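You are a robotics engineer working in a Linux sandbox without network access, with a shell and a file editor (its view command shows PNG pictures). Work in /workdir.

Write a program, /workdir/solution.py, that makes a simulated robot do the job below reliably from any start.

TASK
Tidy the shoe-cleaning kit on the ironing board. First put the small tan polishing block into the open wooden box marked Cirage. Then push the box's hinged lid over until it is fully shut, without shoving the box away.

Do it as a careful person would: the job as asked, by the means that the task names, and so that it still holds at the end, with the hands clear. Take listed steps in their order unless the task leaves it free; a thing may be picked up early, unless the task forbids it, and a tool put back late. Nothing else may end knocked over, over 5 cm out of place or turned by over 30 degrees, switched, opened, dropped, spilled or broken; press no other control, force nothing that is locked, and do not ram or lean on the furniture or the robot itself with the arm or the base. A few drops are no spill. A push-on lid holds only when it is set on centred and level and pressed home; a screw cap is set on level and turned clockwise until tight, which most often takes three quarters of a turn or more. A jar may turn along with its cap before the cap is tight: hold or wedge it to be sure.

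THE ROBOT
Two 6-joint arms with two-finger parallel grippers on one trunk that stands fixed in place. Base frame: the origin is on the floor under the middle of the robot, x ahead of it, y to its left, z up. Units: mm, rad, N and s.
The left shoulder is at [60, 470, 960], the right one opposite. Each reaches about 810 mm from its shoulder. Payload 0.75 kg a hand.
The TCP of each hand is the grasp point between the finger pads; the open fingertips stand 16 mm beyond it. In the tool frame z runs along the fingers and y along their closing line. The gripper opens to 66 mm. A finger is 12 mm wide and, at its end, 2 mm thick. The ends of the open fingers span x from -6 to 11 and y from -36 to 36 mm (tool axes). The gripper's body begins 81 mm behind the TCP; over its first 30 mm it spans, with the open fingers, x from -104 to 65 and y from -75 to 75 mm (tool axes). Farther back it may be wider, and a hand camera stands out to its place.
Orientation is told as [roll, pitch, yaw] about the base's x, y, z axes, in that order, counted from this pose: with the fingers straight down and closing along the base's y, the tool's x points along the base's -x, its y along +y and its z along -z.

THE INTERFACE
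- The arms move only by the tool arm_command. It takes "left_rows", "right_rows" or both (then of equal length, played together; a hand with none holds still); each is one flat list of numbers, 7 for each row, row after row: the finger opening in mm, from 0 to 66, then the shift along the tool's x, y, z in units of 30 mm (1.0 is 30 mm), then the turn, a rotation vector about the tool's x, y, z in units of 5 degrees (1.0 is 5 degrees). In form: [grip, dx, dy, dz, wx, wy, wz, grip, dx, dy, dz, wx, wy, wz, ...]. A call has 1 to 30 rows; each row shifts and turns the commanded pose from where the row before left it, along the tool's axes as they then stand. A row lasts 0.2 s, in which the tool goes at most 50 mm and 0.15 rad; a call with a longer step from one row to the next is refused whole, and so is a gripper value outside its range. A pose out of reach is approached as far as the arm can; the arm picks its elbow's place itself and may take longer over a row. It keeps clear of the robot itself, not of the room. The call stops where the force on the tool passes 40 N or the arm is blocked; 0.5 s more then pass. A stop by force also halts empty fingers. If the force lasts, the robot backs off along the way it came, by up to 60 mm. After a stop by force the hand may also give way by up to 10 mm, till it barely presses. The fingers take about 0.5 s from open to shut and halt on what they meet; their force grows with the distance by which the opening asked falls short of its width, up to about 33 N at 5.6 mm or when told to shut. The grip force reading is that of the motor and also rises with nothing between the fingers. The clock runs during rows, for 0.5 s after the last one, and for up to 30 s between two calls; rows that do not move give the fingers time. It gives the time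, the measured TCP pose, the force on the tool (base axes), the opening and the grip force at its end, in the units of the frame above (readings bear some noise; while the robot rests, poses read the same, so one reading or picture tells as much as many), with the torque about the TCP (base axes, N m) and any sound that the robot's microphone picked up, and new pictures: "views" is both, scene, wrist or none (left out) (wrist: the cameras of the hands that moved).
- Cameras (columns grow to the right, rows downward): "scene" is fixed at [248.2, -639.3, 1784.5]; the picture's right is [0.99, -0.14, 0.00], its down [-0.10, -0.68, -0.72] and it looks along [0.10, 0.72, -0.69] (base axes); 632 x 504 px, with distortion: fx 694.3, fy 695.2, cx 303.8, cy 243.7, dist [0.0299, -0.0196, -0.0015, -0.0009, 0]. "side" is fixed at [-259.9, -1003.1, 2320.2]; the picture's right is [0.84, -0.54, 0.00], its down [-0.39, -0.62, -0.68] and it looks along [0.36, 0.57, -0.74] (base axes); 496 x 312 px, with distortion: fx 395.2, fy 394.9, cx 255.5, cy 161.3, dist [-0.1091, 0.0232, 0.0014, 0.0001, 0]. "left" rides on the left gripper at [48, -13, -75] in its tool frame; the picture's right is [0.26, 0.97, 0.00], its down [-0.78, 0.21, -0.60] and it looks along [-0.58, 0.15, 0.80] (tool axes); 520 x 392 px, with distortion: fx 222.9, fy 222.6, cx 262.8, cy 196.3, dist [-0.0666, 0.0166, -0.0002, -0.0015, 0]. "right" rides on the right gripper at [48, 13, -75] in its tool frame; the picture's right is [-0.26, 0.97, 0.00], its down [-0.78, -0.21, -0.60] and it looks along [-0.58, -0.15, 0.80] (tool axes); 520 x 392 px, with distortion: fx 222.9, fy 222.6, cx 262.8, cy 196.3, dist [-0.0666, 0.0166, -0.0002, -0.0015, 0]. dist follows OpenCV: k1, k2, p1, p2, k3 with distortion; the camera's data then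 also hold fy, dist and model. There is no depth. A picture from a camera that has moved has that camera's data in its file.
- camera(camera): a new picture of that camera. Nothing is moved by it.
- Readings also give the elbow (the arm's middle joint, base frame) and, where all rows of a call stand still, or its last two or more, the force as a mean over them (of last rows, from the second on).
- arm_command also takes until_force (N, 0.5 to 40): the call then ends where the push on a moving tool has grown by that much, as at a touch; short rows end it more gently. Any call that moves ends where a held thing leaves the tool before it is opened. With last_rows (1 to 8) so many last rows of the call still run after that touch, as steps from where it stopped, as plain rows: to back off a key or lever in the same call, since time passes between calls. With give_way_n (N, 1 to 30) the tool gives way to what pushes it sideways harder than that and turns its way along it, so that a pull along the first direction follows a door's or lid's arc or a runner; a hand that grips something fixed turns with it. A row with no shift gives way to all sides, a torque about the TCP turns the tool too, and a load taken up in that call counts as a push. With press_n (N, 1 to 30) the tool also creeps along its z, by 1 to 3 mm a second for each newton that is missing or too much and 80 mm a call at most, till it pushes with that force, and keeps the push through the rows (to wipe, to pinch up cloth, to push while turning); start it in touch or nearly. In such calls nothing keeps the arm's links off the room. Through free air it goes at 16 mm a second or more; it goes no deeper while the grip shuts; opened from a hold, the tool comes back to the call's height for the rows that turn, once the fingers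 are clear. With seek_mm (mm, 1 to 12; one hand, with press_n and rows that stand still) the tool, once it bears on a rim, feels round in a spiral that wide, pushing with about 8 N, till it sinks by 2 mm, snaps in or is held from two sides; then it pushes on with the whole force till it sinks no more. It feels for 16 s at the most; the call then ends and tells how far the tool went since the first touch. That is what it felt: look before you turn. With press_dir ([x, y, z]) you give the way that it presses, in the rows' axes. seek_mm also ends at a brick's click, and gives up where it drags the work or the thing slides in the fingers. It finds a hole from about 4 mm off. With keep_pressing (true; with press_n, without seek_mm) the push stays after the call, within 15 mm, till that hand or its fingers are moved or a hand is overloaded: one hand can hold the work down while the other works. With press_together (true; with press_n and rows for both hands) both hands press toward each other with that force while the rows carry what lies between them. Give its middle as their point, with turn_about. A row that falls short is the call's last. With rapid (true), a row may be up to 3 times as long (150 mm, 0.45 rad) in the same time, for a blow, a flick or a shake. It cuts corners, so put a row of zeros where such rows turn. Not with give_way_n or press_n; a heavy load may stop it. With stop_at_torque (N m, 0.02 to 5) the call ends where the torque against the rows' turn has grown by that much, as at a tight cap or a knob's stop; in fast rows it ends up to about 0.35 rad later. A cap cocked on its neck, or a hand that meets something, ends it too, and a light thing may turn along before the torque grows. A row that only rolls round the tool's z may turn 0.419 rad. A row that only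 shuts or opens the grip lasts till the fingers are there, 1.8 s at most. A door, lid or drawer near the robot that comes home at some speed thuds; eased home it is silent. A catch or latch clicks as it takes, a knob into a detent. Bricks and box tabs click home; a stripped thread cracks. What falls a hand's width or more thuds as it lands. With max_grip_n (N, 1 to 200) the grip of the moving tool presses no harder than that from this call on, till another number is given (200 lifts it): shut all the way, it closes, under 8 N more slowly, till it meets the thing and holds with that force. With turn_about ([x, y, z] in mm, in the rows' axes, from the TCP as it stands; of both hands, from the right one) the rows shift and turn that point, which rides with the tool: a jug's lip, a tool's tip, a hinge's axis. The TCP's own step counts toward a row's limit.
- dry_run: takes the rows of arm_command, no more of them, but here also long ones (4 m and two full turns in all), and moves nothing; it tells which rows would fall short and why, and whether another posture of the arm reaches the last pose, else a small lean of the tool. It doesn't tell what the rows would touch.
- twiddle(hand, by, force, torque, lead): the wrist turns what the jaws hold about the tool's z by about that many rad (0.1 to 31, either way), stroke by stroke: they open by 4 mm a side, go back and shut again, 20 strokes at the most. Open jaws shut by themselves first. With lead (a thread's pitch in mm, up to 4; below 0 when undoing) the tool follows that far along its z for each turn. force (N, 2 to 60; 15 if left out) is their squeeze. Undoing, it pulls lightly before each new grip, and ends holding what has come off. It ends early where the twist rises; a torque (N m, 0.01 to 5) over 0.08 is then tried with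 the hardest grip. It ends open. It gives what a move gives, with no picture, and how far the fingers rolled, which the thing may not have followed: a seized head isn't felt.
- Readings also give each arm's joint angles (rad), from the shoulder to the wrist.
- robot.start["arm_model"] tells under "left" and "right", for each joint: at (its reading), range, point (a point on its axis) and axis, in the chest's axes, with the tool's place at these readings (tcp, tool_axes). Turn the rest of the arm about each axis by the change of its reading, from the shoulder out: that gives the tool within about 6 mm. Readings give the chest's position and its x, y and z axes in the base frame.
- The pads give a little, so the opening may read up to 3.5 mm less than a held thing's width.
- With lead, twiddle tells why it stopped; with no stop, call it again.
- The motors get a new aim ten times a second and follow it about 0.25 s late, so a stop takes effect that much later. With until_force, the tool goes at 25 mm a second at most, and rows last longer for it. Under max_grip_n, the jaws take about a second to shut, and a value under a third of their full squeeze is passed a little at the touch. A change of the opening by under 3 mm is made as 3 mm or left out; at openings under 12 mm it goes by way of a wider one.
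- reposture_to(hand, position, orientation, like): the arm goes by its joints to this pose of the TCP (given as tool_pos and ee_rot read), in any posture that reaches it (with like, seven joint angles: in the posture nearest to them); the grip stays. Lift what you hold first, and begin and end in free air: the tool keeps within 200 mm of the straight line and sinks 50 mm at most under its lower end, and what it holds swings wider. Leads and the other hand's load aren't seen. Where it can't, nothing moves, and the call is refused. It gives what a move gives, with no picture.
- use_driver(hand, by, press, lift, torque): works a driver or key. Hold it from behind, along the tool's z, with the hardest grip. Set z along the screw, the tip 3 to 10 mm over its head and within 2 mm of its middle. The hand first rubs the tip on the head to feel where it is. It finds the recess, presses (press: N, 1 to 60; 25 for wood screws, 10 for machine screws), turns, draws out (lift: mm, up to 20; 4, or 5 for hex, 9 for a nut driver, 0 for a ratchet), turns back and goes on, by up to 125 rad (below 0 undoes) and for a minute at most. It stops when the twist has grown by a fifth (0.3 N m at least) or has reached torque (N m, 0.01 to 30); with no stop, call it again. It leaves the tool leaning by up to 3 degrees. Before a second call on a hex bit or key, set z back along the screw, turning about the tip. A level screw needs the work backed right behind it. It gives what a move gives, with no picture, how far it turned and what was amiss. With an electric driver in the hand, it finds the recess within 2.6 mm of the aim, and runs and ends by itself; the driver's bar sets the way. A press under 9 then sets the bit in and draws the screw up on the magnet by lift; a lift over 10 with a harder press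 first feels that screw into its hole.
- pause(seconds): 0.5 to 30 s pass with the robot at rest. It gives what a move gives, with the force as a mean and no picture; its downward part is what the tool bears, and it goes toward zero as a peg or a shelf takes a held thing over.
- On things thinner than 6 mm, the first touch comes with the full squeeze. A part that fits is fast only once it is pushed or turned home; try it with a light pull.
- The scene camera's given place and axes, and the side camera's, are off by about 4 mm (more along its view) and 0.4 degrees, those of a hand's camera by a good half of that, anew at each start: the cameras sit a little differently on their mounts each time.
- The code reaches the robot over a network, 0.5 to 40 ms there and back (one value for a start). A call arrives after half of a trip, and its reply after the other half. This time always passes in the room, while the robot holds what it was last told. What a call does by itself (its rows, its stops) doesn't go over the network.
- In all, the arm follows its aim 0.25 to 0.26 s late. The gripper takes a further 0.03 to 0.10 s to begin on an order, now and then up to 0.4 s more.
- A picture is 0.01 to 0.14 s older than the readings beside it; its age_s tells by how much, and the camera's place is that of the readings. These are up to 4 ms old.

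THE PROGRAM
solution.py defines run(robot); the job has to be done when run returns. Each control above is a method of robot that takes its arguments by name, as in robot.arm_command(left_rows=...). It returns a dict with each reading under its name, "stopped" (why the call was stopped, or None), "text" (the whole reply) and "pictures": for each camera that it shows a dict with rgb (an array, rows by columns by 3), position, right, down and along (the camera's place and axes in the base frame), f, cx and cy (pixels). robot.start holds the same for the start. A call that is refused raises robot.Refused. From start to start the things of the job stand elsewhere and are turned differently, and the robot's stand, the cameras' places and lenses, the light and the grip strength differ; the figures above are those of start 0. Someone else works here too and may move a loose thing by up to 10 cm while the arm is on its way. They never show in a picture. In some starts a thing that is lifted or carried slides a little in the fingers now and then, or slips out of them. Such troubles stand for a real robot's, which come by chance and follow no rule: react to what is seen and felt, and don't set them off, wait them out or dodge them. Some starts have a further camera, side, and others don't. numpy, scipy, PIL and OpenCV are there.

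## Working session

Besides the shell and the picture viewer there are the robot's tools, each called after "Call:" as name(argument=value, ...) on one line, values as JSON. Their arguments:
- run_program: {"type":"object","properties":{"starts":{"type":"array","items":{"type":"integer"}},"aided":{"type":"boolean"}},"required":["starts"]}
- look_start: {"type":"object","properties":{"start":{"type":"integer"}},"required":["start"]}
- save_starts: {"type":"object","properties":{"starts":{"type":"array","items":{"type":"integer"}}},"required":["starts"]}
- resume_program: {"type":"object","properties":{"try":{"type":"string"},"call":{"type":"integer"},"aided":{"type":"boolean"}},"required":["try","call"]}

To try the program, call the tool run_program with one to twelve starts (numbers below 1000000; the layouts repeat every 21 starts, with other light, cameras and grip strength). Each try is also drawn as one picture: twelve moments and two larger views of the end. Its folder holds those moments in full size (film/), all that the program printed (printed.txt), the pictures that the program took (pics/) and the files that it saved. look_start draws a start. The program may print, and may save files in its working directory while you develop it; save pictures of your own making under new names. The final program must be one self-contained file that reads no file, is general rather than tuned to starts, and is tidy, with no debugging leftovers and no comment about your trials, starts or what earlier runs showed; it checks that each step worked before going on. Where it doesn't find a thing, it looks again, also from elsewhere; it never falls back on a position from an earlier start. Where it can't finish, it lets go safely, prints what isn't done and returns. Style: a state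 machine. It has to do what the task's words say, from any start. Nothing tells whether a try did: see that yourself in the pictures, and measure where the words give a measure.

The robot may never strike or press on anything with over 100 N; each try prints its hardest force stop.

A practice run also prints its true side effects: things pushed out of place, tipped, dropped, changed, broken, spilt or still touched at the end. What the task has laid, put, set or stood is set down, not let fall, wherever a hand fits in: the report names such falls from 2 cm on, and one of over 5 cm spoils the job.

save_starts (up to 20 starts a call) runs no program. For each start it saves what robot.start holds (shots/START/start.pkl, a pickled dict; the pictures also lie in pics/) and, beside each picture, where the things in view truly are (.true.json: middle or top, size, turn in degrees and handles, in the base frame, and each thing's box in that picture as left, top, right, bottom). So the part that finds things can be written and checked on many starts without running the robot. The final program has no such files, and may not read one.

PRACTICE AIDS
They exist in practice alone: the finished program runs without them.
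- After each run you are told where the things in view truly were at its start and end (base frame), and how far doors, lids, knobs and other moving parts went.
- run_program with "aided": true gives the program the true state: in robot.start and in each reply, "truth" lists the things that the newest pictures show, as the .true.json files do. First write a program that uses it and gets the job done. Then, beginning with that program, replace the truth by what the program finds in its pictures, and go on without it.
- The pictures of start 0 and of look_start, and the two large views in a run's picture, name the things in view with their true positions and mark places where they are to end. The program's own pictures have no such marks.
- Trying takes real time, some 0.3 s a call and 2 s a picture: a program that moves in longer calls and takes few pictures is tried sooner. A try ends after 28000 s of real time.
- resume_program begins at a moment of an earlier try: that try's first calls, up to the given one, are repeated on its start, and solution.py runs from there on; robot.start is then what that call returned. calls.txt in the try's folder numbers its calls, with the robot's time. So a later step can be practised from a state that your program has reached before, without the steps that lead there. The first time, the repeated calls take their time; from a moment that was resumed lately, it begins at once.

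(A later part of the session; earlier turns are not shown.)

Call:
run_program(starts=[100,101,102,103,104,105,106,107,108,109,110,115], aided=true)

```text
start 100: the program ran to its end; ended at 131 s after 142 calls; force stops 0; side effects: none; picture: runs/008_start100/film.png
truly, at the start (base frame, mm): felt polishing block middle [352.0, 85.0, 895.0], turned -3.0 degrees; shoe polish box middle [513.0, 157.0, 929.0], turned 105.0 degrees; shoe polish box lid middle [440.0, 137.0, 1039.0], turned to 100.3 degrees (shut 0.0, open 105.0); corks drawer middle [451.0, 380.0, 1316.0], slid to 0.0 (shut 0.0, open 133.0); string drawer middle [578.0, 253.0, 1316.0], slid to 0.0 (shut 0.0, open 133.0); nuts drawer middle [451.0, 380.0, 1466.0], slid to 0.0 (shut 0.0, open 133.0); soap drawer middle [578.0, 253.0, 1466.0], slid to 0.0 (shut 0.0, open 133.0); pegs drawer middle [706.0, 126.0, 1316.0], slid to 0.0 (shut 0.0, open 133.0)
truly, at the end (base frame, mm): shoe polish box middle [513.0, 157.0, 929.0], turned 105.0 degrees; shoe polish box lid middle [514.0, 157.0, 983.0], turned to -0.0 degrees (shut 0.0, open 105.0); string drawer middle [578.0, 253.0, 1316.0], slid to 0.0 (shut 0.0, open 133.0); creased napkin middle [669.0, -30.0, 880.0], its own corners [[496.0, -24.0, 880.0], [647.0, -192.0, 883.0], [821.0, -40.0, 880.0], [672.0, 127.0, 881.0]], 100% lying open; corks drawer middle [451.0, 380.0, 1316.0], slid to 0.0 (shut 0.0, open 133.0); pegs drawer middle [706.0, 126.0, 1316.0], slid to 0.0 (shut 0.0, open 133.0)
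truly, parts that move: shoe polish box lid turns from 0 (shut) to 105 (open) degrees: 100.3 at the start, -0 to 100.4 on the way, -0 at the end; corks drawer slides from 0 (shut) to 133 (open) mm: 0 at the start, 0 to 0 on the way, 0 at the end; string drawer slides from 0 (shut) to 133 (open) mm: 0 at the start, 0 to 0 on the way, 0 at the end; nuts drawer slides from 0 (shut) to 133 (open) mm: 0 at the start, 0 to 0 on the way, 0 at the end; soap drawer slides from 0 (shut) to 133 (open) mm: 0 at the start, 0 to 0 on the way, 0 at the end; pegs drawer slides from 0 (shut) to 133 (open) mm: 0 at the start, 0 to 0 on the way, 0 at the end; lids drawer slides from 0 (shut) to 133 (open) mm: 0 at the start, 0 to 0 on the way, 0 at the end; moulds drawer slides from 0 (shut) to 133 (open) mm: 0 at the start, 0 to 0 on the way, 0 at the end
   !! call 128 heard thud
The block is in the box and the lid is shut.
cpu 54 s, sim 130 s, looks 36

start 101: the program ran to its end; ended at 118 s after 117 calls; force stops 0; side effects: none; picture: runs/008_start101/film.png
truly, at the start (base frame, mm): felt polishing block middle [259.0, -172.0, 895.0], turned 139.0 degrees; shoe polish box middle [443.0, -118.0, 929.0], turned -60.0 degrees; shoe polish box lid middle [509.0, -80.0, 1039.0], turned to 100.3 degrees (shut 0.0, open 105.0); string drawer middle [538.0, -130.0, 1316.0], slid to 0.0 (shut 0.0, open 133.0); pegs drawer middle [538.0, -310.0, 1316.0], slid to 0.0 (shut 0.0, open 133.0); back kitchen light switch middle [651.0, 360.0, 1193.0], turned to 22.0 degrees (shut -22.0, open 22.0); soap drawer middle [538.0, -130.0, 1466.0], slid to 0.0 (shut 0.0, open 133.0); moulds drawer middle [538.0, -310.0, 1466.0], slid to 0.0 (shut 0.0, open 133.0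); corks drawer middle [538.0, 50.0, 1316.0], slid to 0.0 (shut 0.0, open 133.0); lids drawer middle [538.0, -490.0, 1316.0], slid to 0.0 (shut 0.0, open 133.0); creased napkin middle [402.0, -395.0, 880.0], its own corners [[283.0, -268.0, 880.0], [272.0, -494.0, 883.0], [502.0, -509.0, 880.0], [515.0, -285.0, 881.0]], 100% lying open
truly, at the end (base frame, mm): shoe polish box middle [443.0, -118.0, 929.0], turned -60.0 degrees; shoe polish box lid middle [442.0, -118.0, 983.0], turned to -0.0 degrees (shut 0.0, open 105.0); creased napkin middle [402.0, -395.0, 880.0], its own corners [[283.0, -268.0, 880.0], [272.0, -494.0, 883.0], [502.0, -509.0, 880.0], [515.0, -285.0, 881.0]], 100% lying open; ironing board middle [397.0, -499.0, 439.0], turned -90.0 degrees; pegs drawer middle [538.0, -310.0, 1316.0], slid to 0.0 (shut 0.0, open 133.0); lids drawer middle [538.0, -490.0, 1316.0], slid to 0.0 (shut 0.0, open 133.0); napkin middle [398.0, -660.0, 881.0], its own corners [[289.0, -567.0, 880.0], [290.0, -572.0, 881.0], [296.0, -570.0, 882.0], [300.0, -567.0, 883.0]], 26% lying open; back kitchen light switch middle [651.0, 360.0, 1193.0], turned to 22.0 degrees (shut -22.0, open 22.0); string drawer middle [538.0, -130.0, 1316.0], slid to 0.0 (shut 0.0, open 133.0); radish drawer middle [538.0, -670.0, 1316.0], slid to 0.0 (shut 0.0, open 133.0); moulds drawer middle [538.0, -310.0, 1466.0], slid to 0.0 (shut 0.0, open 133.0)
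truly, parts that move: shoe polish box lid turns from 0 (shut) to 105 (open) degrees: 100.3 at the start, -0 to 100.4 on the way, -0 at the end; string drawer slides from 0 (shut) to 133 (open) mm: 0 at the start, 0 to 0 on the way, 0 at the end; pegs drawer slides from 0 (shut) to 133 (open) mm: 0 at the start, 0 to 0 on the way, 0 at the end; back kitchen light switch turns from -22 (shut) to 22 (open) degrees: 22 at the start, 22 to 22 on the way, 22 at the end; soap drawer slides from 0 (shut) to 133 (open) mm: 0 at the start, 0 to 0 on the way, 0 at the end; moulds drawer slides from 0 (shut) to 133 (open) mm: 0 at the start, 0 to 0 on the way, 0 at the end; corks drawer slides from 0 (shut) to 133 (open) mm: 0 at the start, 0 to 0 on the way, 0 at the end; lids drawer slides from 0 (shut) to 133 (open) mm: 0 at the start, 0 to 0 on the way, 0 at the end
   !! call 103 heard thud
The block is in the box and the lid is shut.
cpu 58 s, sim 118 s, looks 30

start 102: the program ran to its end; ended at 112 s after 120 calls; force stops 0; side effects: none; picture: runs/008_start102/film.png
truly, at the start (base frame, mm): felt polishing block middle [325.0, 71.0, 895.0], turned -126.0 degrees; shoe polish box middle [453.0, 235.0, 929.0], turned -158.0 degrees; shoe polish box lid middle [481.0, 164.0, 1039.0], turned to 100.3 degrees (shut 0.0, open 105.0); corks drawer middle [380.0, 380.0, 1316.0], slid to 0.0 (shut 0.0, open 133.0); string drawer middle [508.0, 253.0, 1316.0], slid to 0.0 (shut 0.0, open 133.0); nuts drawer middle [380.0, 380.0, 1466.0], slid to 0.0 (shut 0.0, open 133.0); soap drawer middle [508.0, 253.0, 1466.0], slid to 0.0 (shut 0.0, open 133.0); pegs drawer middle [635.0, 126.0, 1316.0], slid to 0.0 (shut 0.0, open 133.0)
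truly, at the end (base frame, mm): shoe polish box middle [453.0, 235.0, 929.0], turned -158.0 degrees; shoe polish box lid middle [452.0, 235.0, 983.0], turned to -0.0 degrees (shut 0.0, open 105.0); string drawer middle [508.0, 253.0, 1316.0], slid to 0.0 (shut 0.0, open 133.0); corks drawer middle [380.0, 380.0, 1316.0], slid to 0.0 (shut 0.0, open 133.0); creased napkin middle [599.0, -30.0, 880.0], its own corners [[425.0, -24.0, 880.0], [577.0, -192.0, 883.0], [750.0, -40.0, 880.0], [601.0, 127.0, 881.0]], 100% lying open; pegs drawer middle [635.0, 126.0, 1316.0], slid to 0.0 (shut 0.0, open 133.0)
truly, parts that move: shoe polish box lid turns from 0 (shut) to 105 (open) degrees: 100.3 at the start, -0 to 100.5 on the way, -0 at the end; corks drawer slides from 0 (shut) to 133 (open) mm: 0 at the start, 0 to 0 on the way, 0 at the end; string drawer slides from 0 (shut) to 133 (open) mm: 0 at the start, 0 to 0 on the way, 0 at the end; nuts drawer slides from 0 (shut) to 133 (open) mm: 0 at the start, 0 to 0 on the way, 0 at the end; soap drawer slides from 0 (shut) to 133 (open) mm: 0 at the start, 0 to 0 on the way, 0 at the end; pegs drawer slides from 0 (shut) to 133 (open) mm: 0 at the start, 0 to 0 on the way, 0 at the end; moulds drawer slides from 0 (shut) to 133 (open) mm: 0 at the start, 0 to 0 on the way, 0 at the end; lids drawer slides from 0 (shut) to 133 (open) mm: 0 at the start, 0 to 0 on the way, 0 at the end
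reach_block: the block is not where it was
   !! call 110 heard thud
The block is in the box and the lid is shut.
cpu 51 s, sim 111 s, looks 31

start 103: the program ran to its end; ended at 113 s after 112 calls; force stops 0; side effects: none; picture: runs/008_start103/film.png
truly, at the start (base frame, mm): felt polishing block middle [288.0, -88.0, 895.0], turned 92.0 degrees; shoe polish box middle [474.0, -92.0, 929.0], turned -28.0 degrees; shoe polish box lid middle [510.0, -25.0, 1039.0], turned to 100.3 degrees (shut 0.0, open 105.0); string drawer middle [538.0, -130.0, 1316.0], slid to 0.0 (shut 0.0, open 133.0); pegs drawer middle [538.0, -310.0, 1316.0], slid to 0.0 (shut 0.0, open 133.0); soap drawer middle [538.0, -130.0, 1466.0], slid to 0.0 (shut 0.0, open 133.0); corks drawer middle [538.0, 50.0, 1316.0], slid to 0.0 (shut 0.0, open 133.0); moulds drawer middle [538.0, -310.0, 1466.0], slid to 0.0 (shut 0.0, open 133.0); lids drawer middle [538.0, -490.0, 1316.0], slid to 0.0 (shut 0.0, open 133.0); creased napkin middle [402.0, -395.0, 880.0], its own corners [[283.0, -268.0, 880.0], [272.0, -494.0, 883.0], [502.0, -509.0, 880.0], [515.0, -285.0, 881.0]], 100% lying open; nuts drawer middle [538.0, 50.0, 1466.0], slid to 0.0 (shut 0.0, open 133.0)
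truly, at the end (base frame, mm): shoe polish box middle [474.0, -92.0, 929.0], turned -28.0 degrees; shoe polish box lid middle [474.0, -93.0, 983.0], turned to -0.0 degrees (shut 0.0, open 105.0); corks drawer middle [538.0, 50.0, 1316.0], slid to 0.0 (shut 0.0, open 133.0); string drawer middle [538.0, -130.0, 1316.0], slid to 0.0 (shut 0.0, open 133.0); creased napkin middle [402.0, -395.0, 880.0], its own corners [[283.0, -268.0, 880.0], [272.0, -494.0, 883.0], [502.0, -509.0, 880.0], [515.0, -285.0, 881.0]], 100% lying open
truly, parts that move: shoe polish box lid turns from 0 (shut) to 105 (open) degrees: 100.3 at the start, -0 to 100.4 on the way, -0 at the end; string drawer slides from 0 (shut) to 133 (open) mm: 0 at the start, 0 to 0 on the way, 0 at the end; pegs drawer slides from 0 (shut) to 133 (open) mm: 0 at the start, 0 to 0 on the way, 0 at the end; soap drawer slides from 0 (shut) to 133 (open) mm: 0 at the start, 0 to 0 on the way, 0 at the end; corks drawer slides from 0 (shut) to 133 (open) mm: 0 at the start, 0 to 0 on the way, 0 at the end; moulds drawer slides from 0 (shut) to 133 (open) mm: 0 at the start, 0 to 0 on the way, 0 at the end; lids drawer slides from 0 (shut) to 133 (open) mm: 0 at the start, 0 to 0 on the way, 0 at the end; nuts drawer slides from 0 (shut) to 133 (open) mm: 0 at the start, 0 to 0 on the way, 0 at the end
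reach_block: the block is not where it was
   !! call 102 heard thud
The block is in the box and the lid is shut.
cpu 58 s, sim 112 s, looks 29

start 104: the program ran to its end; ended at 147 s after 128 calls; force stops 0; side effects: none; picture: runs/008_start104/film.png
truly, at the start (base frame, mm): felt polishing block middle [307.0, 27.0, 895.0], turned 108.0 degrees; shoe polish box middle [475.0, -17.0, 929.0], turned 117.0 degrees; shoe polish box lid middle [407.0, -52.0, 1039.0], turned to 100.3 degrees (shut 0.0, open 105.0); napkin middle [448.0, -560.0, 881.0], its own corners [[340.0, -466.0, 880.0], [340.0, -471.0, 881.0], [346.0, -470.0, 882.0], [350.0, -467.0, 883.0]], 26% lying open; lids drawer middle [588.0, -390.0, 1316.0], slid to 0.0 (shut 0.0, open 133.0); creased napkin middle [452.0, -295.0, 880.0], its own corners [[333.0, -168.0, 880.0], [322.0, -394.0, 883.0], [553.0, -408.0, 880.0], [565.0, -185.0, 881.0]], 100% lying open; ironing board middle [447.0, -399.0, 439.0], turned -90.0 degrees; pegs drawer middle [588.0, -210.0, 1316.0], slid to 0.0 (shut 0.0, open 133.0); bay drawer middle [588.0, -390.0, 1466.0], slid to 0.0 (shut 0.0, open 133.0)
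truly, at the end (base frame, mm): shoe polish box middle [474.0, -17.0, 929.0], turned 118.0 degrees; shoe polish box lid middle [475.0, -16.0, 983.0], turned to -0.0 degrees (shut 0.0, open 105.0); napkin middle [448.0, -560.0, 881.0], its own corners [[340.0, -466.0, 880.0], [340.0, -471.0, 881.0], [346.0, -470.0, 882.0], [350.0, -467.0, 883.0]], 26% lying open; lids drawer middle [588.0, -390.0, 1316.0], slid to 0.0 (shut 0.0, open 133.0); radish drawer middle [588.0, -570.0, 1316.0], slid to 0.0 (shut 0.0, open 133.0); string drawer middle [588.0, -30.0, 1316.0], slid to 0.0 (shut 0.0, open 133.0); creased napkin middle [452.0, -295.0, 880.0], its own corners [[333.0, -168.0, 880.0], [322.0, -394.0, 883.0], [553.0, -408.0, 880.0], [565.0, -185.0, 881.0]], 100% lying open; corks drawer middle [588.0, 150.0, 1316.0], slid to 0.0 (shut 0.0, open 133.0); ironing board middle [447.0, -399.0, 439.0], turned -90.0 degrees; pegs drawer middle [588.0, -210.0, 1316.0], slid to 0.0 (shut 0.0, open 133.0); bay drawer middle [588.0, -390.0, 1466.0], slid to 0.0 (shut 0.0, open 133.0)
truly, parts that move: shoe polish box lid turns from 0 (shut) to 105 (open) degrees: 100.3 at the start, -0 to 101.1 on the way, -0 at the end; lids drawer slides from 0 (shut) to 133 (open) mm: 0 at the start, 0 to 0 on the way, 0 at the end; pegs drawer slides from 0 (shut) to 133 (open) mm: 0 at the start, 0 to 0 on the way, 0 at the end; bay drawer slides from 0 (shut) to 133 (open) mm: 0 at the start, 0 to 0 on the way, 0 at the end; corks drawer slides from 0 (shut) to 133 (open) mm: 0 at the start, 0 to 0 on the way, 0 at the end; radish drawer slides from 0 (shut) to 133 (open) mm: 0 at the start, 0 to 0 on the way, 0 at the end; leek drawer slides from 0 (shut) to 133 (open) mm: 0 at the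 start, 0 to 0 on the way, 0 at the end; thyme drawer slides from 0 (shut) to 133 (open) mm: 0 at the start, 0 to 0 on the way, 0 at the end
   !! call 118 heard thud
The block is in the box and the lid is shut.
cpu 81 s, sim 146 s, looks 32

start 105: the program ran to its end; ended at 145 s after 160 calls; force stops 2, the hardest at 40 N; side effects: none; picture: runs/008_start105/film.png
truly, at the start (base frame, mm): felt polishing block middle [331.0, -55.0, 895.0], turned -67.0 degrees; shoe polish box middle [501.0, -27.0, 929.0], turned 41.0 degrees; shoe polish box lid middle [451.0, 31.0, 1039.0], turned to 100.3 degrees (shut 0.0, open 105.0); napkin middle [448.0, -560.0, 881.0], its own corners [[340.0, -466.0, 880.0], [340.0, -471.0, 881.0], [346.0, -470.0, 882.0], [350.0, -467.0, 883.0]], 26% lying open; lids drawer middle [588.0, -390.0, 1316.0], slid to 0.0 (shut 0.0, open 133.0); radish drawer middle [588.0, -570.0, 1316.0], slid to 0.0 (shut 0.0, open 133.0); creased napkin middle [452.0, -295.0, 880.0], its own corners [[333.0, -168.0, 880.0], [322.0, -394.0, 883.0], [553.0, -408.0, 880.0], [565.0, -185.0, 881.0]], 100% lying open; ironing board middle [447.0, -399.0, 439.0], turned -90.0 degrees; back kitchen light switch middle [700.0, 460.0, 1193.0], turned to 22.0 degrees (shut -22.0, open 22.0); pegs drawer middle [588.0, -210.0, 1316.0], slid to 0.0 (shut 0.0, open 133.0); bay drawer middle [588.0, -390.0, 1466.0], slid to 0.0 (shut 0.0, open 133.0); spice jar middle [594.0, -390.0, 1466.0], turned -90.0 degrees
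truly, at the end (base frame, mm): shoe polish box middle [501.0, -27.0, 929.0], turned 41.0 degrees; shoe polish box lid middle [501.0, -27.0, 983.0], turned to -0.0 degrees (shut 0.0, open 105.0); string drawer middle [588.0, -30.0, 1316.0], slid to 0.0 (shut 0.0, open 133.0); creased napkin middle [452.0, -295.0, 880.0], its own corners [[333.0, -168.0, 880.0], [322.0, -394.0, 883.0], [553.0, -408.0, 880.0], [565.0, -185.0, 881.0]], 100% lying open; pegs drawer middle [588.0, -210.0, 1316.0], slid to 0.0 (shut 0.0, open 133.0); corks drawer middle [588.0, 150.0, 1316.0], slid to 0.0 (shut 0.0, open 133.0); back kitchen light switch middle [700.0, 460.0, 1193.0], turned to 22.0 degrees (shut -22.0, open 22.0); soap drawer middle [588.0, -30.0, 1466.0], slid to 0.0 (shut 0.0, open 133.0); little cake mould middle [594.0, -210.0, 1447.0], turned -90.0 degrees; ironing board middle [447.0, -399.0, 439.0], turned -90.0 degrees
truly, parts that move: shoe polish box lid turns from 0 (shut) to 105 (open) degrees: 100.3 at the start, -0 to 100.8 on the way, -0 at the end; lids drawer slides from 0 (shut) to 133 (open) mm: 0 at the start, 0 to 0 on the way, 0 at the end; radish drawer slides from 0 (shut) to 133 (open) mm: 0 at the start, 0 to 0 on the way, 0 at the end; back kitchen light switch turns from -22 (shut) to 22 (open) degrees: 22 at the start, 22 to 22 on the way, 22 at the end; pegs drawer slides from 0 (shut) to 133 (open) mm: 0 at the start, 0 to 0 on the way, 0 at the end; bay drawer slides from 0 (shut) to 133 (open) mm: 0 at the start, 0 to 0 on the way, 0 at the end; string drawer slides from 0 (shut) to 133 (open) mm: 0 at the start, 0 to 0 on the way, 0 at the end; moulds drawer slides from 0 (shut) to 133 (open) mm: 0 at the start, 0 to 0 on the way, 0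 at the end
lower_block: the arm stopped: stopped in row 7 (right hand): the force on the tool passed its limit at 40 N (t
release_block: the arm stopped: stopped in row 4 (right hand): the force on the tool passed its limit at 40 N 
   !! call 150 heard thud
The block is in the box and the lid is shut.
cpu 55 s, sim 144 s, looks 38

start 106: the program ran to its end; ended at 239 s after 138 calls; force stops 0; side effects: none; picture: runs/008_start106/film.png
truly, at the start (base frame, mm): felt polishing block middle [337.0, 76.0, 895.0], turned -46.0 degrees; shoe polish box middle [448.0, 221.0, 929.0], turned -11.0 degrees; shoe polish box lid middle [462.0, 296.0, 1039.0], turned to 100.3 degrees (shut 0.0, open 105.0); corks drawer middle [380.0, 380.0, 1316.0], slid to 0.0 (shut 0.0, open 133.0); string drawer middle [508.0, 253.0, 1316.0], slid to 0.0 (shut 0.0, open 133.0); nuts drawer middle [380.0, 380.0, 1466.0], slid to 0.0 (shut 0.0, open 133.0); soap drawer middle [508.0, 253.0, 1466.0], slid to 0.0 (shut 0.0, open 133.0); pegs drawer middle [635.0, 126.0, 1316.0], slid to 0.0 (shut 0.0, open 133.0)
truly, at the end (base frame, mm): felt polishing block middle [447.0, 224.0, 901.0], turned -100.0 degrees; shoe polish box middle [448.0, 221.0, 929.0], turned -11.0 degrees; shoe polish box lid middle [462.0, 296.0, 1039.0], turned to 100.4 degrees (shut 0.0, open 105.0); corks drawer middle [380.0, 380.0, 1316.0], slid to 0.0 (shut 0.0, open 133.0); string drawer middle [508.0, 253.0, 1316.0], slid to 0.0 (shut 0.0, open 133.0); creased napkin middle [599.0, -30.0, 880.0], its own corners [[425.0, -24.0, 880.0], [577.0, -192.0, 883.0], [750.0, -40.0, 880.0], [601.0, 127.0, 881.0]], 100% lying open
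truly, parts that move: shoe polish box lid turns from 0 (shut) to 105 (open) degrees: 100.3 at the start, 100.3 to 100.4 on the way, 100.4 at the end; corks drawer slides from 0 (shut) to 133 (open) mm: 0 at the start, 0 to 0 on the way, 0 at the end; string drawer slides from 0 (shut) to 133 (open) mm: 0 at the start, 0 to 0 on the way, 0 at the end; nuts drawer slides from 0 (shut) to 133 (open) mm: 0 at the start, 0 to 0 on the way, 0 at the end; soap drawer slides from 0 (shut) to 133 (open) mm: 0 at the start, 0 to 0 on the way, 0 at the end; pegs drawer slides from 0 (shut) to 133 (open) mm: 0 at the start, 0 to 0 on the way, 0 at the end
plan_grasp: there is no room for the hand
plan_grasp: there is no room for the hand
plan_grasp: there is no room for the hand
plan_grasp: there is no room for the hand
plan_grasp: there is no room for the hand
reach_block: the block is not where it was
plan_grasp: there is no room for the hand
plan_grasp: there is no room for the hand
give_up: the block is not where it was
Not done: putting the block into the box and then shutting the lid.
cpu 179 s, sim 239 s, looks 37

start 107: the program ran to its end; ended at 163 s after 180 calls; force stops 0; side effects: none; picture: runs/008_start107/film.png
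truly, at the start (base frame, mm): felt polishing block middle [257.0, -235.0, 895.0], turned 42.0 degrees; shoe polish box middle [502.0, -188.0, 929.0], turned 148.0 degrees; shoe polish box lid middle [462.0, -253.0, 1039.0], turned to 100.3 degrees (shut 0.0, open 105.0); pegs drawer middle [538.0, -360.0, 1316.0], slid to 0.0 (shut 0.0, open 133.0); string drawer middle [538.0, -180.0, 1316.0], slid to 0.0 (shut 0.0, open 133.0); moulds drawer middle [538.0, -360.0, 1466.0], slid to 0.0 (shut 0.0, open 133.0); lids drawer middle [538.0, -540.0, 1316.0], slid to 0.0 (shut 0.0, open 133.0); soap drawer middle [538.0, -180.0, 1466.0], slid to 0.0 (shut 0.0, open 133.0); creased napkin middle [402.0, -445.0, 880.0], its own corners [[283.0, -318.0, 880.0], [272.0, -544.0, 883.0], [502.0, -559.0, 880.0], [515.0, -335.0, 881.0]], 100% lying open; back kitchen light switch middle [650.0, 310.0, 1193.0], turned to 22.0 degrees (shut -22.0, open 22.0); corks drawer middle [538.0, 0.0, 1316.0], slid to 0.0 (shut 0.0, open 133.0); bay drawer middle [538.0, -540.0, 1466.0], slid to 0.0 (shut 0.0, open 133.0)
truly, at the end (base frame, mm): shoe polish box middle [502.0, -188.0, 929.0], turned 148.0 degrees; shoe polish box lid middle [502.0, -187.0, 983.0], turned to -0.0 degrees (shut 0.0, open 105.0); corks drawer middle [538.0, 0.0, 1316.0], slid to 0.0 (shut 0.0, open 133.0); string drawer middle [538.0, -180.0, 1316.0], slid to 0.0 (shut 0.0, open 133.0); back kitchen light switch middle [650.0, 310.0, 1193.0], turned to 22.0 degrees (shut -22.0, open 22.0); creased napkin middle [402.0, -445.0, 880.0], its own corners [[283.0, -318.0, 880.0], [272.0, -544.0, 883.0], [502.0, -559.0, 880.0], [515.0, -335.0, 881.0]], 100% lying open; pegs drawer middle [538.0, -360.0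, 1316.0], slid to 0.0 (shut 0.0, open 133.0)
truly, parts that move: shoe polish box lid turns from 0 (shut) to 105 (open) degrees: 100.3 at the start, -0 to 100.7 on the way, -0 at the end; pegs drawer slides from 0 (shut) to 133 (open) mm: 0 at the start, 0 to 0 on the way, 0 at the end; string drawer slides from 0 (shut) to 133 (open) mm: 0 at the start, 0 to 0 on the way, 0 at the end; moulds drawer slides from 0 (shut) to 133 (open) mm: 0 at the start, 0 to 0 on the way, 0 at the end; lids drawer slides from 0 (shut) to 133 (open) mm: 0 at the start, 0 to 0 on the way, 0 at the end; soap drawer slides from 0 (shut) to 133 (open) mm: 0 at the start, 0 to 0 on the way, 0 at the end; back kitchen light switch turns from -22 (shut) to 22 (open) degrees: 22 at the start, 22 to 22 on the way, 22 at the end; corks drawer slides from 0 (shut) to 133 (open) mm: 0 at the start, 0 to 0 on the way, 0 at the end
carry_block: the arm stopped: stopped in row 5 (right hand): the held thing left the tool; the commanded pose 
carry_block: the arm stopped: stopped in row 6 (right hand): the held thing left the tool; the commanded pose 
   !! call 170 heard thud
The block is in the box and the lid is shut.
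cpu 77 s, sim 163 s, looks 45

start 108: the program ran to its end; ended at 140 s after 136 calls; force stops 1, the hardest at 40 N; side effects: none; picture: runs/008_start108/film.png
truly, at the start (base frame, mm): felt polishing block middle [252.0, -135.0, 895.0], turned 130.0 degrees; shoe polish box middle [466.0, -170.0, 929.0], turned -33.0 degrees; shoe polish box lid middle [507.0, -106.0, 1039.0], turned to 100.3 degrees (shut 0.0, open 105.0); pegs drawer middle [538.0, -360.0, 1316.0], slid to 0.0 (shut 0.0, open 133.0); string drawer middle [538.0, -180.0, 1316.0], slid to 0.0 (shut 0.0, open 133.0); lids drawer middle [538.0, -540.0, 1316.0], slid to 0.0 (shut 0.0, open 133.0); moulds drawer middle [538.0, -360.0, 1466.0], slid to 0.0 (shut 0.0, open 133.0); creased napkin middle [402.0, -445.0, 880.0], its own corners [[283.0, -318.0, 880.0], [272.0, -544.0, 883.0], [502.0, -559.0, 880.0], [515.0, -335.0, 881.0]], 100% lying open; soap drawer middle [538.0, -180.0, 1466.0], slid to 0.0 (shut 0.0, open 133.0); back kitchen light switch middle [650.0, 310.0, 1193.0], turned to 22.0 degrees (shut -22.0, open 22.0); corks drawer middle [538.0, 0.0, 1316.0], slid to 0.0 (shut 0.0, open 133.0)
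truly, at the end (base frame, mm): felt polishing block middle [324.0, -273.0, 895.0], turned 56.0 degrees; shoe polish box middle [466.0, -170.0, 929.0], turned -33.0 degrees; shoe polish box lid middle [465.0, -171.0, 983.0], turned to -0.0 degrees (shut 0.0, open 105.0); string drawer middle [538.0, -180.0, 1316.0], slid to 0.0 (shut 0.0, open 133.0); corks drawer middle [538.0, 0.0, 1316.0], slid to 0.0 (shut 0.0, open 133.0); pegs drawer middle [538.0, -360.0, 1316.0], slid to 0.0 (shut 0.0, open 133.0); creased napkin middle [402.0, -445.0, 880.0], its own corners [[283.0, -318.0, 880.0], [272.0, -544.0, 883.0], [502.0, -559.0, 880.0], [515.0, -335.0, 881.0]], 100% lying open; back kitchen light switch middle [650.0, 310.0, 1193.0], turned to 22.0 degrees (shut -22.0, open 22.0); soap drawer middle [538.0, -180.0, 1466.0], slid to 0.0 (shut 0.0, open 133.0)
truly, parts that move: shoe polish box lid turns from 0 (shut) to 105 (open) degrees: 100.3 at the start, -0 to 100.6 on the way, -0 at the end; pegs drawer slides from 0 (shut) to 133 (open) mm: 0 at the start, 0 to 0 on the way, 0 at the end; string drawer slides from 0 (shut) to 133 (open) mm: 0 at the start, 0 to 0 on the way, 0 at the end; lids drawer slides from 0 (shut) to 133 (open) mm: 0 at the start, 0 to 0 on the way, 0 at the end; moulds drawer slides from 0 (shut) to 133 (open) mm: 0 at the start, 0 to 0 on the way, 0 at the end; soap drawer slides from 0 (shut) to 133 (open) mm: 0 at the start, 0 to 0 on the way, 0 at the end; back kitchen light switch turns from -22 (shut) to 22 (open) degrees: 22 at the start, 22 to 22 on the way, 22 at the end; corks drawer slides from 0 (shut) to 133 (open) mm: 0 at the start, 0 to 0 on the way, 0 at the end
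reach_block: the block is not where it was
carry_block: the arm stopped: stopped in row 4 (right hand): the held thing left the tool; the commanded pose 
push_lid: the arm stopped: stopped in row 10 (right hand): the force on the tool passed its limit at 40 N (the
   !! call 126 heard thud
The block is in the box and the lid is shut.
cpu 62 s, sim 139 s, looks 35

start 109: the program ran to its end; ended at 127 s after 134 calls; force stops 0; side effects: none; picture: runs/008_start109/film.png
truly, at the start (base frame, mm): felt polishing block middle [297.0, 9.0, 895.0], turned 13.0 degrees; shoe polish box middle [483.0, -26.0, 929.0], turned -49.0 degrees; shoe polish box lid middle [541.0, 24.0, 1039.0], turned to 100.3 degrees (shut 0.0, open 105.0); napkin middle [448.0, -560.0, 881.0], its own corners [[340.0, -466.0, 880.0], [340.0, -471.0, 881.0], [346.0, -470.0, 882.0], [350.0, -467.0, 883.0]], 26% lying open; lids drawer middle [588.0, -390.0, 1316.0], slid to 0.0 (shut 0.0, open 133.0); radish drawer middle [588.0, -570.0, 1316.0], slid to 0.0 (shut 0.0, open 133.0); creased napkin middle [452.0, -295.0, 880.0], its own corners [[333.0, -168.0, 880.0], [322.0, -394.0, 883.0], [553.0, -408.0, 880.0], [565.0, -185.0, 881.0]], 100% lying open; ironing board middle [447.0, -399.0, 439.0], turned -90.0 degrees; pegs drawer middle [588.0, -210.0, 1316.0], slid to 0.0 (shut 0.0, open 133.0); bay drawer middle [588.0, -390.0, 1466.0], slid to 0.0 (shut 0.0, open 133.0); leek drawer middle [588.0, -750.0, 1316.0], slid to 0.0 (shut 0.0, open 133.0); thyme drawer middle [588.0, -570.0, 1466.0], slid to 0.0 (shut 0.0, open 133.0)
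truly, at the end (base frame, mm): shoe polish box middle [483.0, -26.0, 929.0], turned -49.0 degrees; shoe polish box lid middle [482.0, -26.0, 983.0], turned to -0.0 degrees (shut 0.0, open 105.0); creased napkin middle [452.0, -295.0, 880.0], its own corners [[333.0, -168.0, 880.0], [322.0, -394.0, 883.0], [553.0, -408.0, 880.0], [565.0, -185.0, 881.0]], 100% lying open; pegs drawer middle [588.0, -210.0, 1316.0], slid to 0.0 (shut 0.0, open 133.0); string drawer middle [588.0, -30.0, 1316.0], slid to 0.0 (shut 0.0, open 133.0); lids drawer middle [588.0, -390.0, 1316.0], slid to 0.0 (shut 0.0, open 133.0); ironing board middle [447.0, -399.0, 439.0], turned -90.0 degrees; moulds drawer middle [588.0, -210.0, 1466.0], slid to 0.0 (shut 0.0, open 133.0); napkin middle [448.0, -560.0, 881.0], its own corners [[340.0, -466.0, 880.0], [340.0, -471.0, 881.0], [346.0, -470.0, 882.0], [350.0, -467.0, 883.0]], 26% lying open; soap drawer middle [588.0, -30.0, 1466.0], slid to 0.0 (shut 0.0, open 133.0); bay drawer middle [588.0, -390.0, 1466.0], slid to 0.0 (shut 0.0, open 133.0); corks drawer middle [588.0, 150.0, 1316.0], slid to 0.0 (shut 0.0, open 133.0); radish drawer middle [588.0, -570.0, 1316.0], slid to 0.0 (shut 0.0, open 133.0)
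truly, parts that move: shoe polish box lid turns from 0 (shut) to 105 (open) degrees: 100.3 at the start, -0 to 100.5 on the way, -0 at the end; lids drawer slides from 0 (shut) to 133 (open) mm: 0 at the start, 0 to 0 on the way, 0 at the end; radish drawer slides from 0 (shut) to 133 (open) mm: 0 at the start, 0 to 0 on the way, 0 at the end; pegs drawer slides from 0 (shut) to 133 (open) mm: 0 at the start, 0 to 0 on the way, 0 at the end; bay drawer slides from 0 (shut) to 133 (open) mm: 0 at the start, 0 to 0 on the way, 0 at the end; leek drawer slides from 0 (shut) to 133 (open) mm: 0 at the start, 0 to 0 on the way, 0 at the end; thyme drawer slides from 0 (shut) to 133 (open) mm: 0 at the start, 0 to 0 on the way, 0 at the end; string drawer slides from 0 (shut) to 133 (open) mm: 0 at the start, 0 to 0 on the way, 0 at the end
reach_block: the block is not where it was
   !! call 124 heard thud
The block is in the box and the lid is shut.
cpu 60 s, sim 127 s, looks 34

start 110: the program ran to its end; ended at 158 s after 188 calls; force stops 0; side effects: none; picture: runs/008_start110/film.png
truly, at the start (base frame, mm): felt polishing block middle [266.0, -231.0, 895.0], turned -67.0 degrees; shoe polish box middle [477.0, -157.0, 929.0], turned 99.0 degrees; shoe polish box lid middle [402.0, -169.0, 1039.0], turned to 100.3 degrees (shut 0.0, open 105.0); pegs drawer middle [538.0, -360.0, 1316.0], slid to 0.0 (shut 0.0, open 133.0); string drawer middle [538.0, -180.0, 1316.0], slid to 0.0 (shut 0.0, open 133.0); lids drawer middle [538.0, -540.0, 1316.0], slid to 0.0 (shut 0.0, open 133.0); moulds drawer middle [538.0, -360.0, 1466.0], slid to 0.0 (shut 0.0, open 133.0); creased napkin middle [402.0, -445.0, 880.0], its own corners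 [[283.0, -318.0, 880.0], [272.0, -544.0, 883.0], [502.0, -559.0, 880.0], [515.0, -335.0, 881.0]], 100% lying open; soap drawer middle [538.0, -180.0, 1466.0], slid to 0.0 (shut 0.0, open 133.0); back kitchen light switch middle [650.0, 310.0, 1193.0], turned to 22.0 degrees (shut -22.0, open 22.0); corks drawer middle [538.0, 0.0, 1316.0], slid to 0.0 (shut 0.0, open 133.0); bay drawer middle [538.0, -540.0, 1466.0], slid to 0.0 (shut 0.0, open 133.0); spice jar middle [544.0, -540.0, 1466.0], turned -90.0 degrees
truly, at the end (base frame, mm): shoe polish box middle [477.0, -157.0, 929.0], turned 99.0 degrees; shoe polish box lid middle [478.0, -157.0, 983.0], turned to -0.0 degrees (shut 0.0, open 105.0); corks drawer middle [538.0, 0.0, 1316.0], slid to 0.0 (shut 0.0, open 133.0); string drawer middle [538.0, -180.0, 1316.0], slid to 0.0 (shut 0.0, open 133.0); back kitchen light switch middle [650.0, 310.0, 1193.0], turned to 22.0 degrees (shut -22.0, open 22.0); creased napkin middle [402.0, -445.0, 880.0], its own corners [[283.0, -318.0, 880.0], [272.0, -544.0, 883.0], [502.0, -559.0, 880.0], [515.0, -335.0, 881.0]], 100% lying open; pegs drawer middle [538.0, -360.0, 1316.0], slid to 0.0 (shut 0.0, open 133.0)
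truly, parts that move: shoe polish box lid turns from 0 (shut) to 105 (open) degrees: 100.3 at the start, -0 to 100.4 on the way, -0 at the end; pegs drawer slides from 0 (shut) to 133 (open) mm: 0 at the start, 0 to 0 on the way, 0 at the end; string drawer slides from 0 (shut) to 133 (open) mm: 0 at the start, 0 to 0 on the way, 0 at the end; lids drawer slides from 0 (shut) to 133 (open) mm: 0 at the start, 0 to 0 on the way, 0 at the end; moulds drawer slides from 0 (shut) to 133 (open) mm: 0 at the start, 0 to 0 on the way, 0 at the end; soap drawer slides from 0 (shut) to 133 (open) mm: 0 at the start, 0 to 0 on the way, 0 at the end; back kitchen light switch turns from -22 (shut) to 22 (open) degrees: 22 at the start, 22 to 22 on the way, 22 at the end; corks drawer slides from 0 (shut) to 133 (open) mm: 0 at the start, 0 to 0 on the way, 0 at the end
reach_block: the block is not where it was
   !! call 178 heard thud
The block is in the box and the lid is shut.
cpu 65 s, sim 158 s, looks 48

start 115: the program ran to its end; ended at 181 s after 143 calls; force stops 4, the hardest at 40 N; side effects: none; picture: runs/008_start115/film.png
truly, at the start (base frame, mm): felt polishing block middle [437.0, -8.0, 895.0], turned 136.0 degrees; shoe polish box middle [537.0, 187.0, 929.0], turned -69.0 degrees; shoe polish box lid middle [609.0, 214.0, 1039.0], turned to 100.3 degrees (shut 0.0, open 105.0); corks drawer middle [416.0, 345.0, 1316.0], slid to 0.0 (shut 0.0, open 133.0); string drawer middle [543.0, 218.0, 1316.0], slid to 0.0 (shut 0.0, open 133.0); nuts drawer middle [416.0, 345.0, 1466.0], slid to 0.0 (shut 0.0, open 133.0); walnut middle [471.0, 400.0, 1437.0], turned -45.0 degrees; soap drawer middle [543.0, 218.0, 1466.0],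 slid to 0.0 (shut 0.0, open 133.0); pegs drawer middle [670.0, 91.0, 1316.0], slid to 0.0 (shut 0.0, open 133.0); back kitchen light switch middle [276.0, 644.0, 1193.0], turned to 22.0 degrees (shut -22.0, open 22.0); sewing box middle [518.0, 291.0, 1600.0], turned -43.0 degrees
truly, at the end (base frame, mm): shoe polish box middle [537.0, 187.0, 929.0], turned -69.0 degrees; shoe polish box lid middle [537.0, 186.0, 983.0], turned to -0.0 degrees (shut 0.0, open 105.0); corks drawer middle [416.0, 345.0, 1316.0], slid to 0.0 (shut 0.0, open 133.0); back kitchen light switch middle [276.0, 644.0, 1193.0], turned to 22.0 degrees (shut -22.0, open 22.0); string drawer middle [543.0, 218.0, 1316.0], slid to 0.0 (shut 0.0, open 133.0); walnut middle [471.0, 400.0, 1437.0], turned -45.0 degrees; nuts drawer middle [416.0, 345.0, 1466.0], slid to 0.0 (shut 0.0, open 133.0)
truly, parts that move: shoe polish box lid turns from 0 (shut) to 105 (open) degrees: 100.3 at the start, -0 to 100.4 on the way, -0 at the end; corks drawer slides from 0 (shut) to 133 (open) mm: 0 at the start, 0 to 0 on the way, 0 at the end; string drawer slides from 0 (shut) to 133 (open) mm: 0 at the start, 0 to 0 on the way, 0 at the end; nuts drawer slides from 0 (shut) to 133 (open) mm: 0 at the start, 0 to 0 on the way, 0 at the end; soap drawer slides from 0 (shut) to 133 (open) mm: 0 at the start, 0 to 0 on the way, 0 at the end; pegs drawer slides from 0 (shut) to 133 (open) mm: 0 at the start, 0 to 0 on the way, 0 at the end; back kitchen light switch turns from -22 (shut) to 22 (open) degrees: 22 at the start, 22 to 22 on the way, 22 at the end; lids drawer slides from 0 (shut) to 133 (open) mm: 0 at the start, 0 to 0 on the way, 0 at the end
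carry_block: the arm stopped: stopped in row 4 (left hand): the force on the tool passed its limit at 40 N (th
carry_block: the arm stopped: stopped in row 3 (left hand): the force on the tool passed its limit at 40 N (th
carry_block: the arm stopped: stopped in row 3 (left hand): the force on the tool passed its limit at 40 N (th
carry_block: the arm stopped: stopped in row 3 (left hand): the force on the tool passed its limit at 40 N (th
   !! call 129 heard thud
The block is in the box and the lid is shut.
cpu 106 s, sim 181 s, looks 36
```

```bash
cd /workdir/runs; sed -n '/STATE release_block/,$p' 008_start106/dev.txt | cut -c1-170 | head -24; echo; sed -n '/STATE carry_block/,/STATE reach_lid/p' 008_start108/dev.txt | cut -c1-190; echo;  grep -B3 -A9 "left the tool" 008_start107/dev.txt | cut -c1-190
```

```text
STATE release_block
     go 86 mm, 1 calls, short 3.0
   L15 c62 t64 box[65:76/103:113/56:59] lid 100 eB [3.3 3.  0. ] tl 100 d 1.4 F 8
     go 80 mm, 1 calls, short 3.4
   L16 c66 t66 box[120:131/104:122/51:54] lid 100 eB [3.3 3.1 0.3] tl 100 d 0.6 F 8
STATE take_stock
   L17 c70 t68 box[120:132/105:124/50:52] lid 100 eB [3.5 3.3 0.3] tl 100 d 0.4 F 9
     go seek: stowed False block (array([527.3, 293.3, 919. ]), array([-1.,  0.,  0.])) (array([ 2.9, 14.6,  0. ]), array([ 4.1, 15.5,  0. ]))
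STATE decide
STATE plan_grasp
grasp left [176, 45612] 
plan_grasp: there is no room for the hand
STATE take_stock
   L18 c73 t68 box[109:119/104:111/50:52] lid 100 blk[2:4/15:17/0:0] eB [3.3 2.9 0.4] tl 100 eK [64.2 76.2 18. ] tilt 90/0 d 0.3 F 9
STATE decide
STATE plan_grasp
grasp left [172, 45206] 
plan_grasp: there is no room for the hand
STATE take_stock
   L19 c76 t68 box[109:119/104:113/52:54] lid 100 blk[2:5/16:19/0:0] eB [3.4 3.3 0.4] tl 100 eK [65.  73.9 18. ] tilt 90/0 d 0.2 F 9
STATE decide
STATE plan_grasp
grasp left [178, 45004] 
plan_grasp: there is no room for the hand

STATE carry_block
laying 6.034133324293521 [-0.5  1.   0.1 -0.1 -0.   1.   1.2 -6.1  0.2 -0.2]
     go 86 mm, 1 calls, short 2.2
   L12 c48 t62 box[26:27/105:110/65:83] lid 101 blk[46:55] eB [-3.3 -0.5  0.3] tl 100 eK [-0.7 -0.  -0.9] tilt 4/5 held [-3.3  1.4 28.2] w 48.8 d 0.8 F 10
     go 120 mm, 1 calls, short 1.2
   L13 c52 t68 box[76:120/105:110/48:53] lid 101 blk[31:36] eB [-3.2 -0.1  0.3] tl 100 eK [-2.   0.4 -0.5] tilt 19/19 held [-3.3  1.4 28.2] w 48.8 d 2.9 F 9
     go 93 mm, 1 calls, short 1.5
   L14 c56 t73 box[32:34/105:110/49:53] lid 101 blk[38:44] eB [-3.8  0.3  0.2] tl 100 eK [-1.9  1.1 -0.7] tilt 21/19 held [-3.  -0.5 27.9] w 48.8 d 1.7 F 7
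     go 85 mm, 1 calls, short 2.3
   L15 c60 t76 box[51:58/105:110/38:42] lid 101 blk[43:53] eB [-3.6  0.   0.3] tl 100 eK [-0.8  2.2 -1.2] tilt 14/14 held [-3.9 -0.3 27.8] w 48.8 d 2.0 F 14
     go 84 mm, 1 calls, short 3.6
   L16 c64 t78 box[63:76/98:102/50:54] lid 100 blk[40:50] eB [-3.   0.6  0.2] tl 100 eK [-0.6  1.5 -1.7] tilt 9/9 held [-4.7 -0.5 28.1] w 48.8 d 1.5 F 12
     go 82 mm, 1 calls, short 5.3
carry_block: the arm stopped: stopped in row 4 (right hand): the held thing left the tool; the commanded pose is now the measured one
STATE take_stock
   L17 c68 t81 box[79:117/96:106/60:64] lid 100 eB [-2.7  0.9  0.3] tl 101 d 1.1 F 2
     go seek: stowed True block False None
STATE back_off
     go 120 mm, 1 calls, short 5.4
   L18 c72 t85 box[93:133/98:109/37:40] lid 101 eB [-2.7  0.3  0.2] tl 101 d 1.0 F 6
     go 208 mm, 1 calls, short 4.0
   L19 c76 t91 box[78:90/98:109/27:28] lid 100 eB [-2.6  0.6  0.3] tl 101 d 3.9 F 9
STATE take_stock
   L20 c80 t93 box[126:157/98:110/23:24] lid 101 eB [-2.7  0.9  0.5] tl 101 d 0.3 F 5
STATE decide
STATE plan_push
grasp right [7] [-43.   91.3  -0.4  -0.6  -1.2  -0.3   0.3]
STATE reach_lid

STATE carry_block
laying 9.006104624410554 [ -1.1  -0.    0.   -0.2   0.    1.  -20.4  -6.7   0.    0.7]
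     go 85 mm, 1 calls, short 3.1
carry_block: the arm stopped: stopped in row 5 (right hand): the held thing left the tool; the commanded pose is now the measured one
STATE take_stock
   L8 c33 t46 box[14:16/98:132/59:70] lid 101 eB [ 0.9 -3.2  0.7] tl 100 d 0.8 F 6
     go seek: stowed False block (array([ 250.3, -216.1,  895. ]), array([ 0.,  0., -1.])) (array([50.9, 11.3,  5.8]), array([53.3, 13.6,  6.1]))
STATE back_off
     go 97 mm, 1 calls, short 2.6
   L9 c37 t50 box[18:19/99:131/56:68] lid 101 blk[39:42/31:34/0:0] eB [ 1.1 -3.5  0.7] tl 100 eK [0.6 0.2 0. ] tilt 180/0 d 0.8 F 10
     go 129 mm, 1 calls, short 2.8
   L10 c41 t53 box[0:0/97:131/58:71] lid 101 blk[51:53/32:35/13:14] eB [ 1.  -3.3  0.8] tl 100 eK [0.9 0.1 0. ] tilt 180/0 d 2.2 F 10
STATE take_stock
--
STATE carry_block
laying 7.083567354148836 [ -2.7   0.7   0.1  -0.1   0.    1.  -24.6  -8.3   0.    0.7]
     go 85 mm, 1 calls, short 2.4
carry_block: the arm stopped: stopped in row 6 (right hand): the held thing left the tool; the commanded pose is now the measured one
STATE take_stock
   L16 c66 t82 box[42:45/96:130/61:73] lid 101 eB [ 1.7 -3.   0.8] tl 100 d 1.8 F 3
     go seek: stowed False block (array([ 256.6, -160. ,  895. ]), array([ 0.,  0., -1.])) (array([61.8, 24.4,  1. ]), array([66.7, 25.7,  1.2]))
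STATE back_off
     go 65 mm, 1 calls, short 3.8
   L17 c70 t85 box[47:51/97:130/65:77] lid 101 blk[61:64/36:38/8:8] eB [ 1.7 -3.2  0.7] tl 100 eK [ 0.4 -1.4  0. ] tilt 180/0 d 1.0 F 9
     go 88 mm, 1 calls, short 1.7
   L18 c74 t87 box[66:70/100:131/68:81] lid 101 blk[22:23/36:38/8:8] eB [ 1.8 -3.1  0.7] tl 100 eK [ 0.2 -0.9  0. ] tilt 180/0 d 1.3 F 9
STATE take_stock
```

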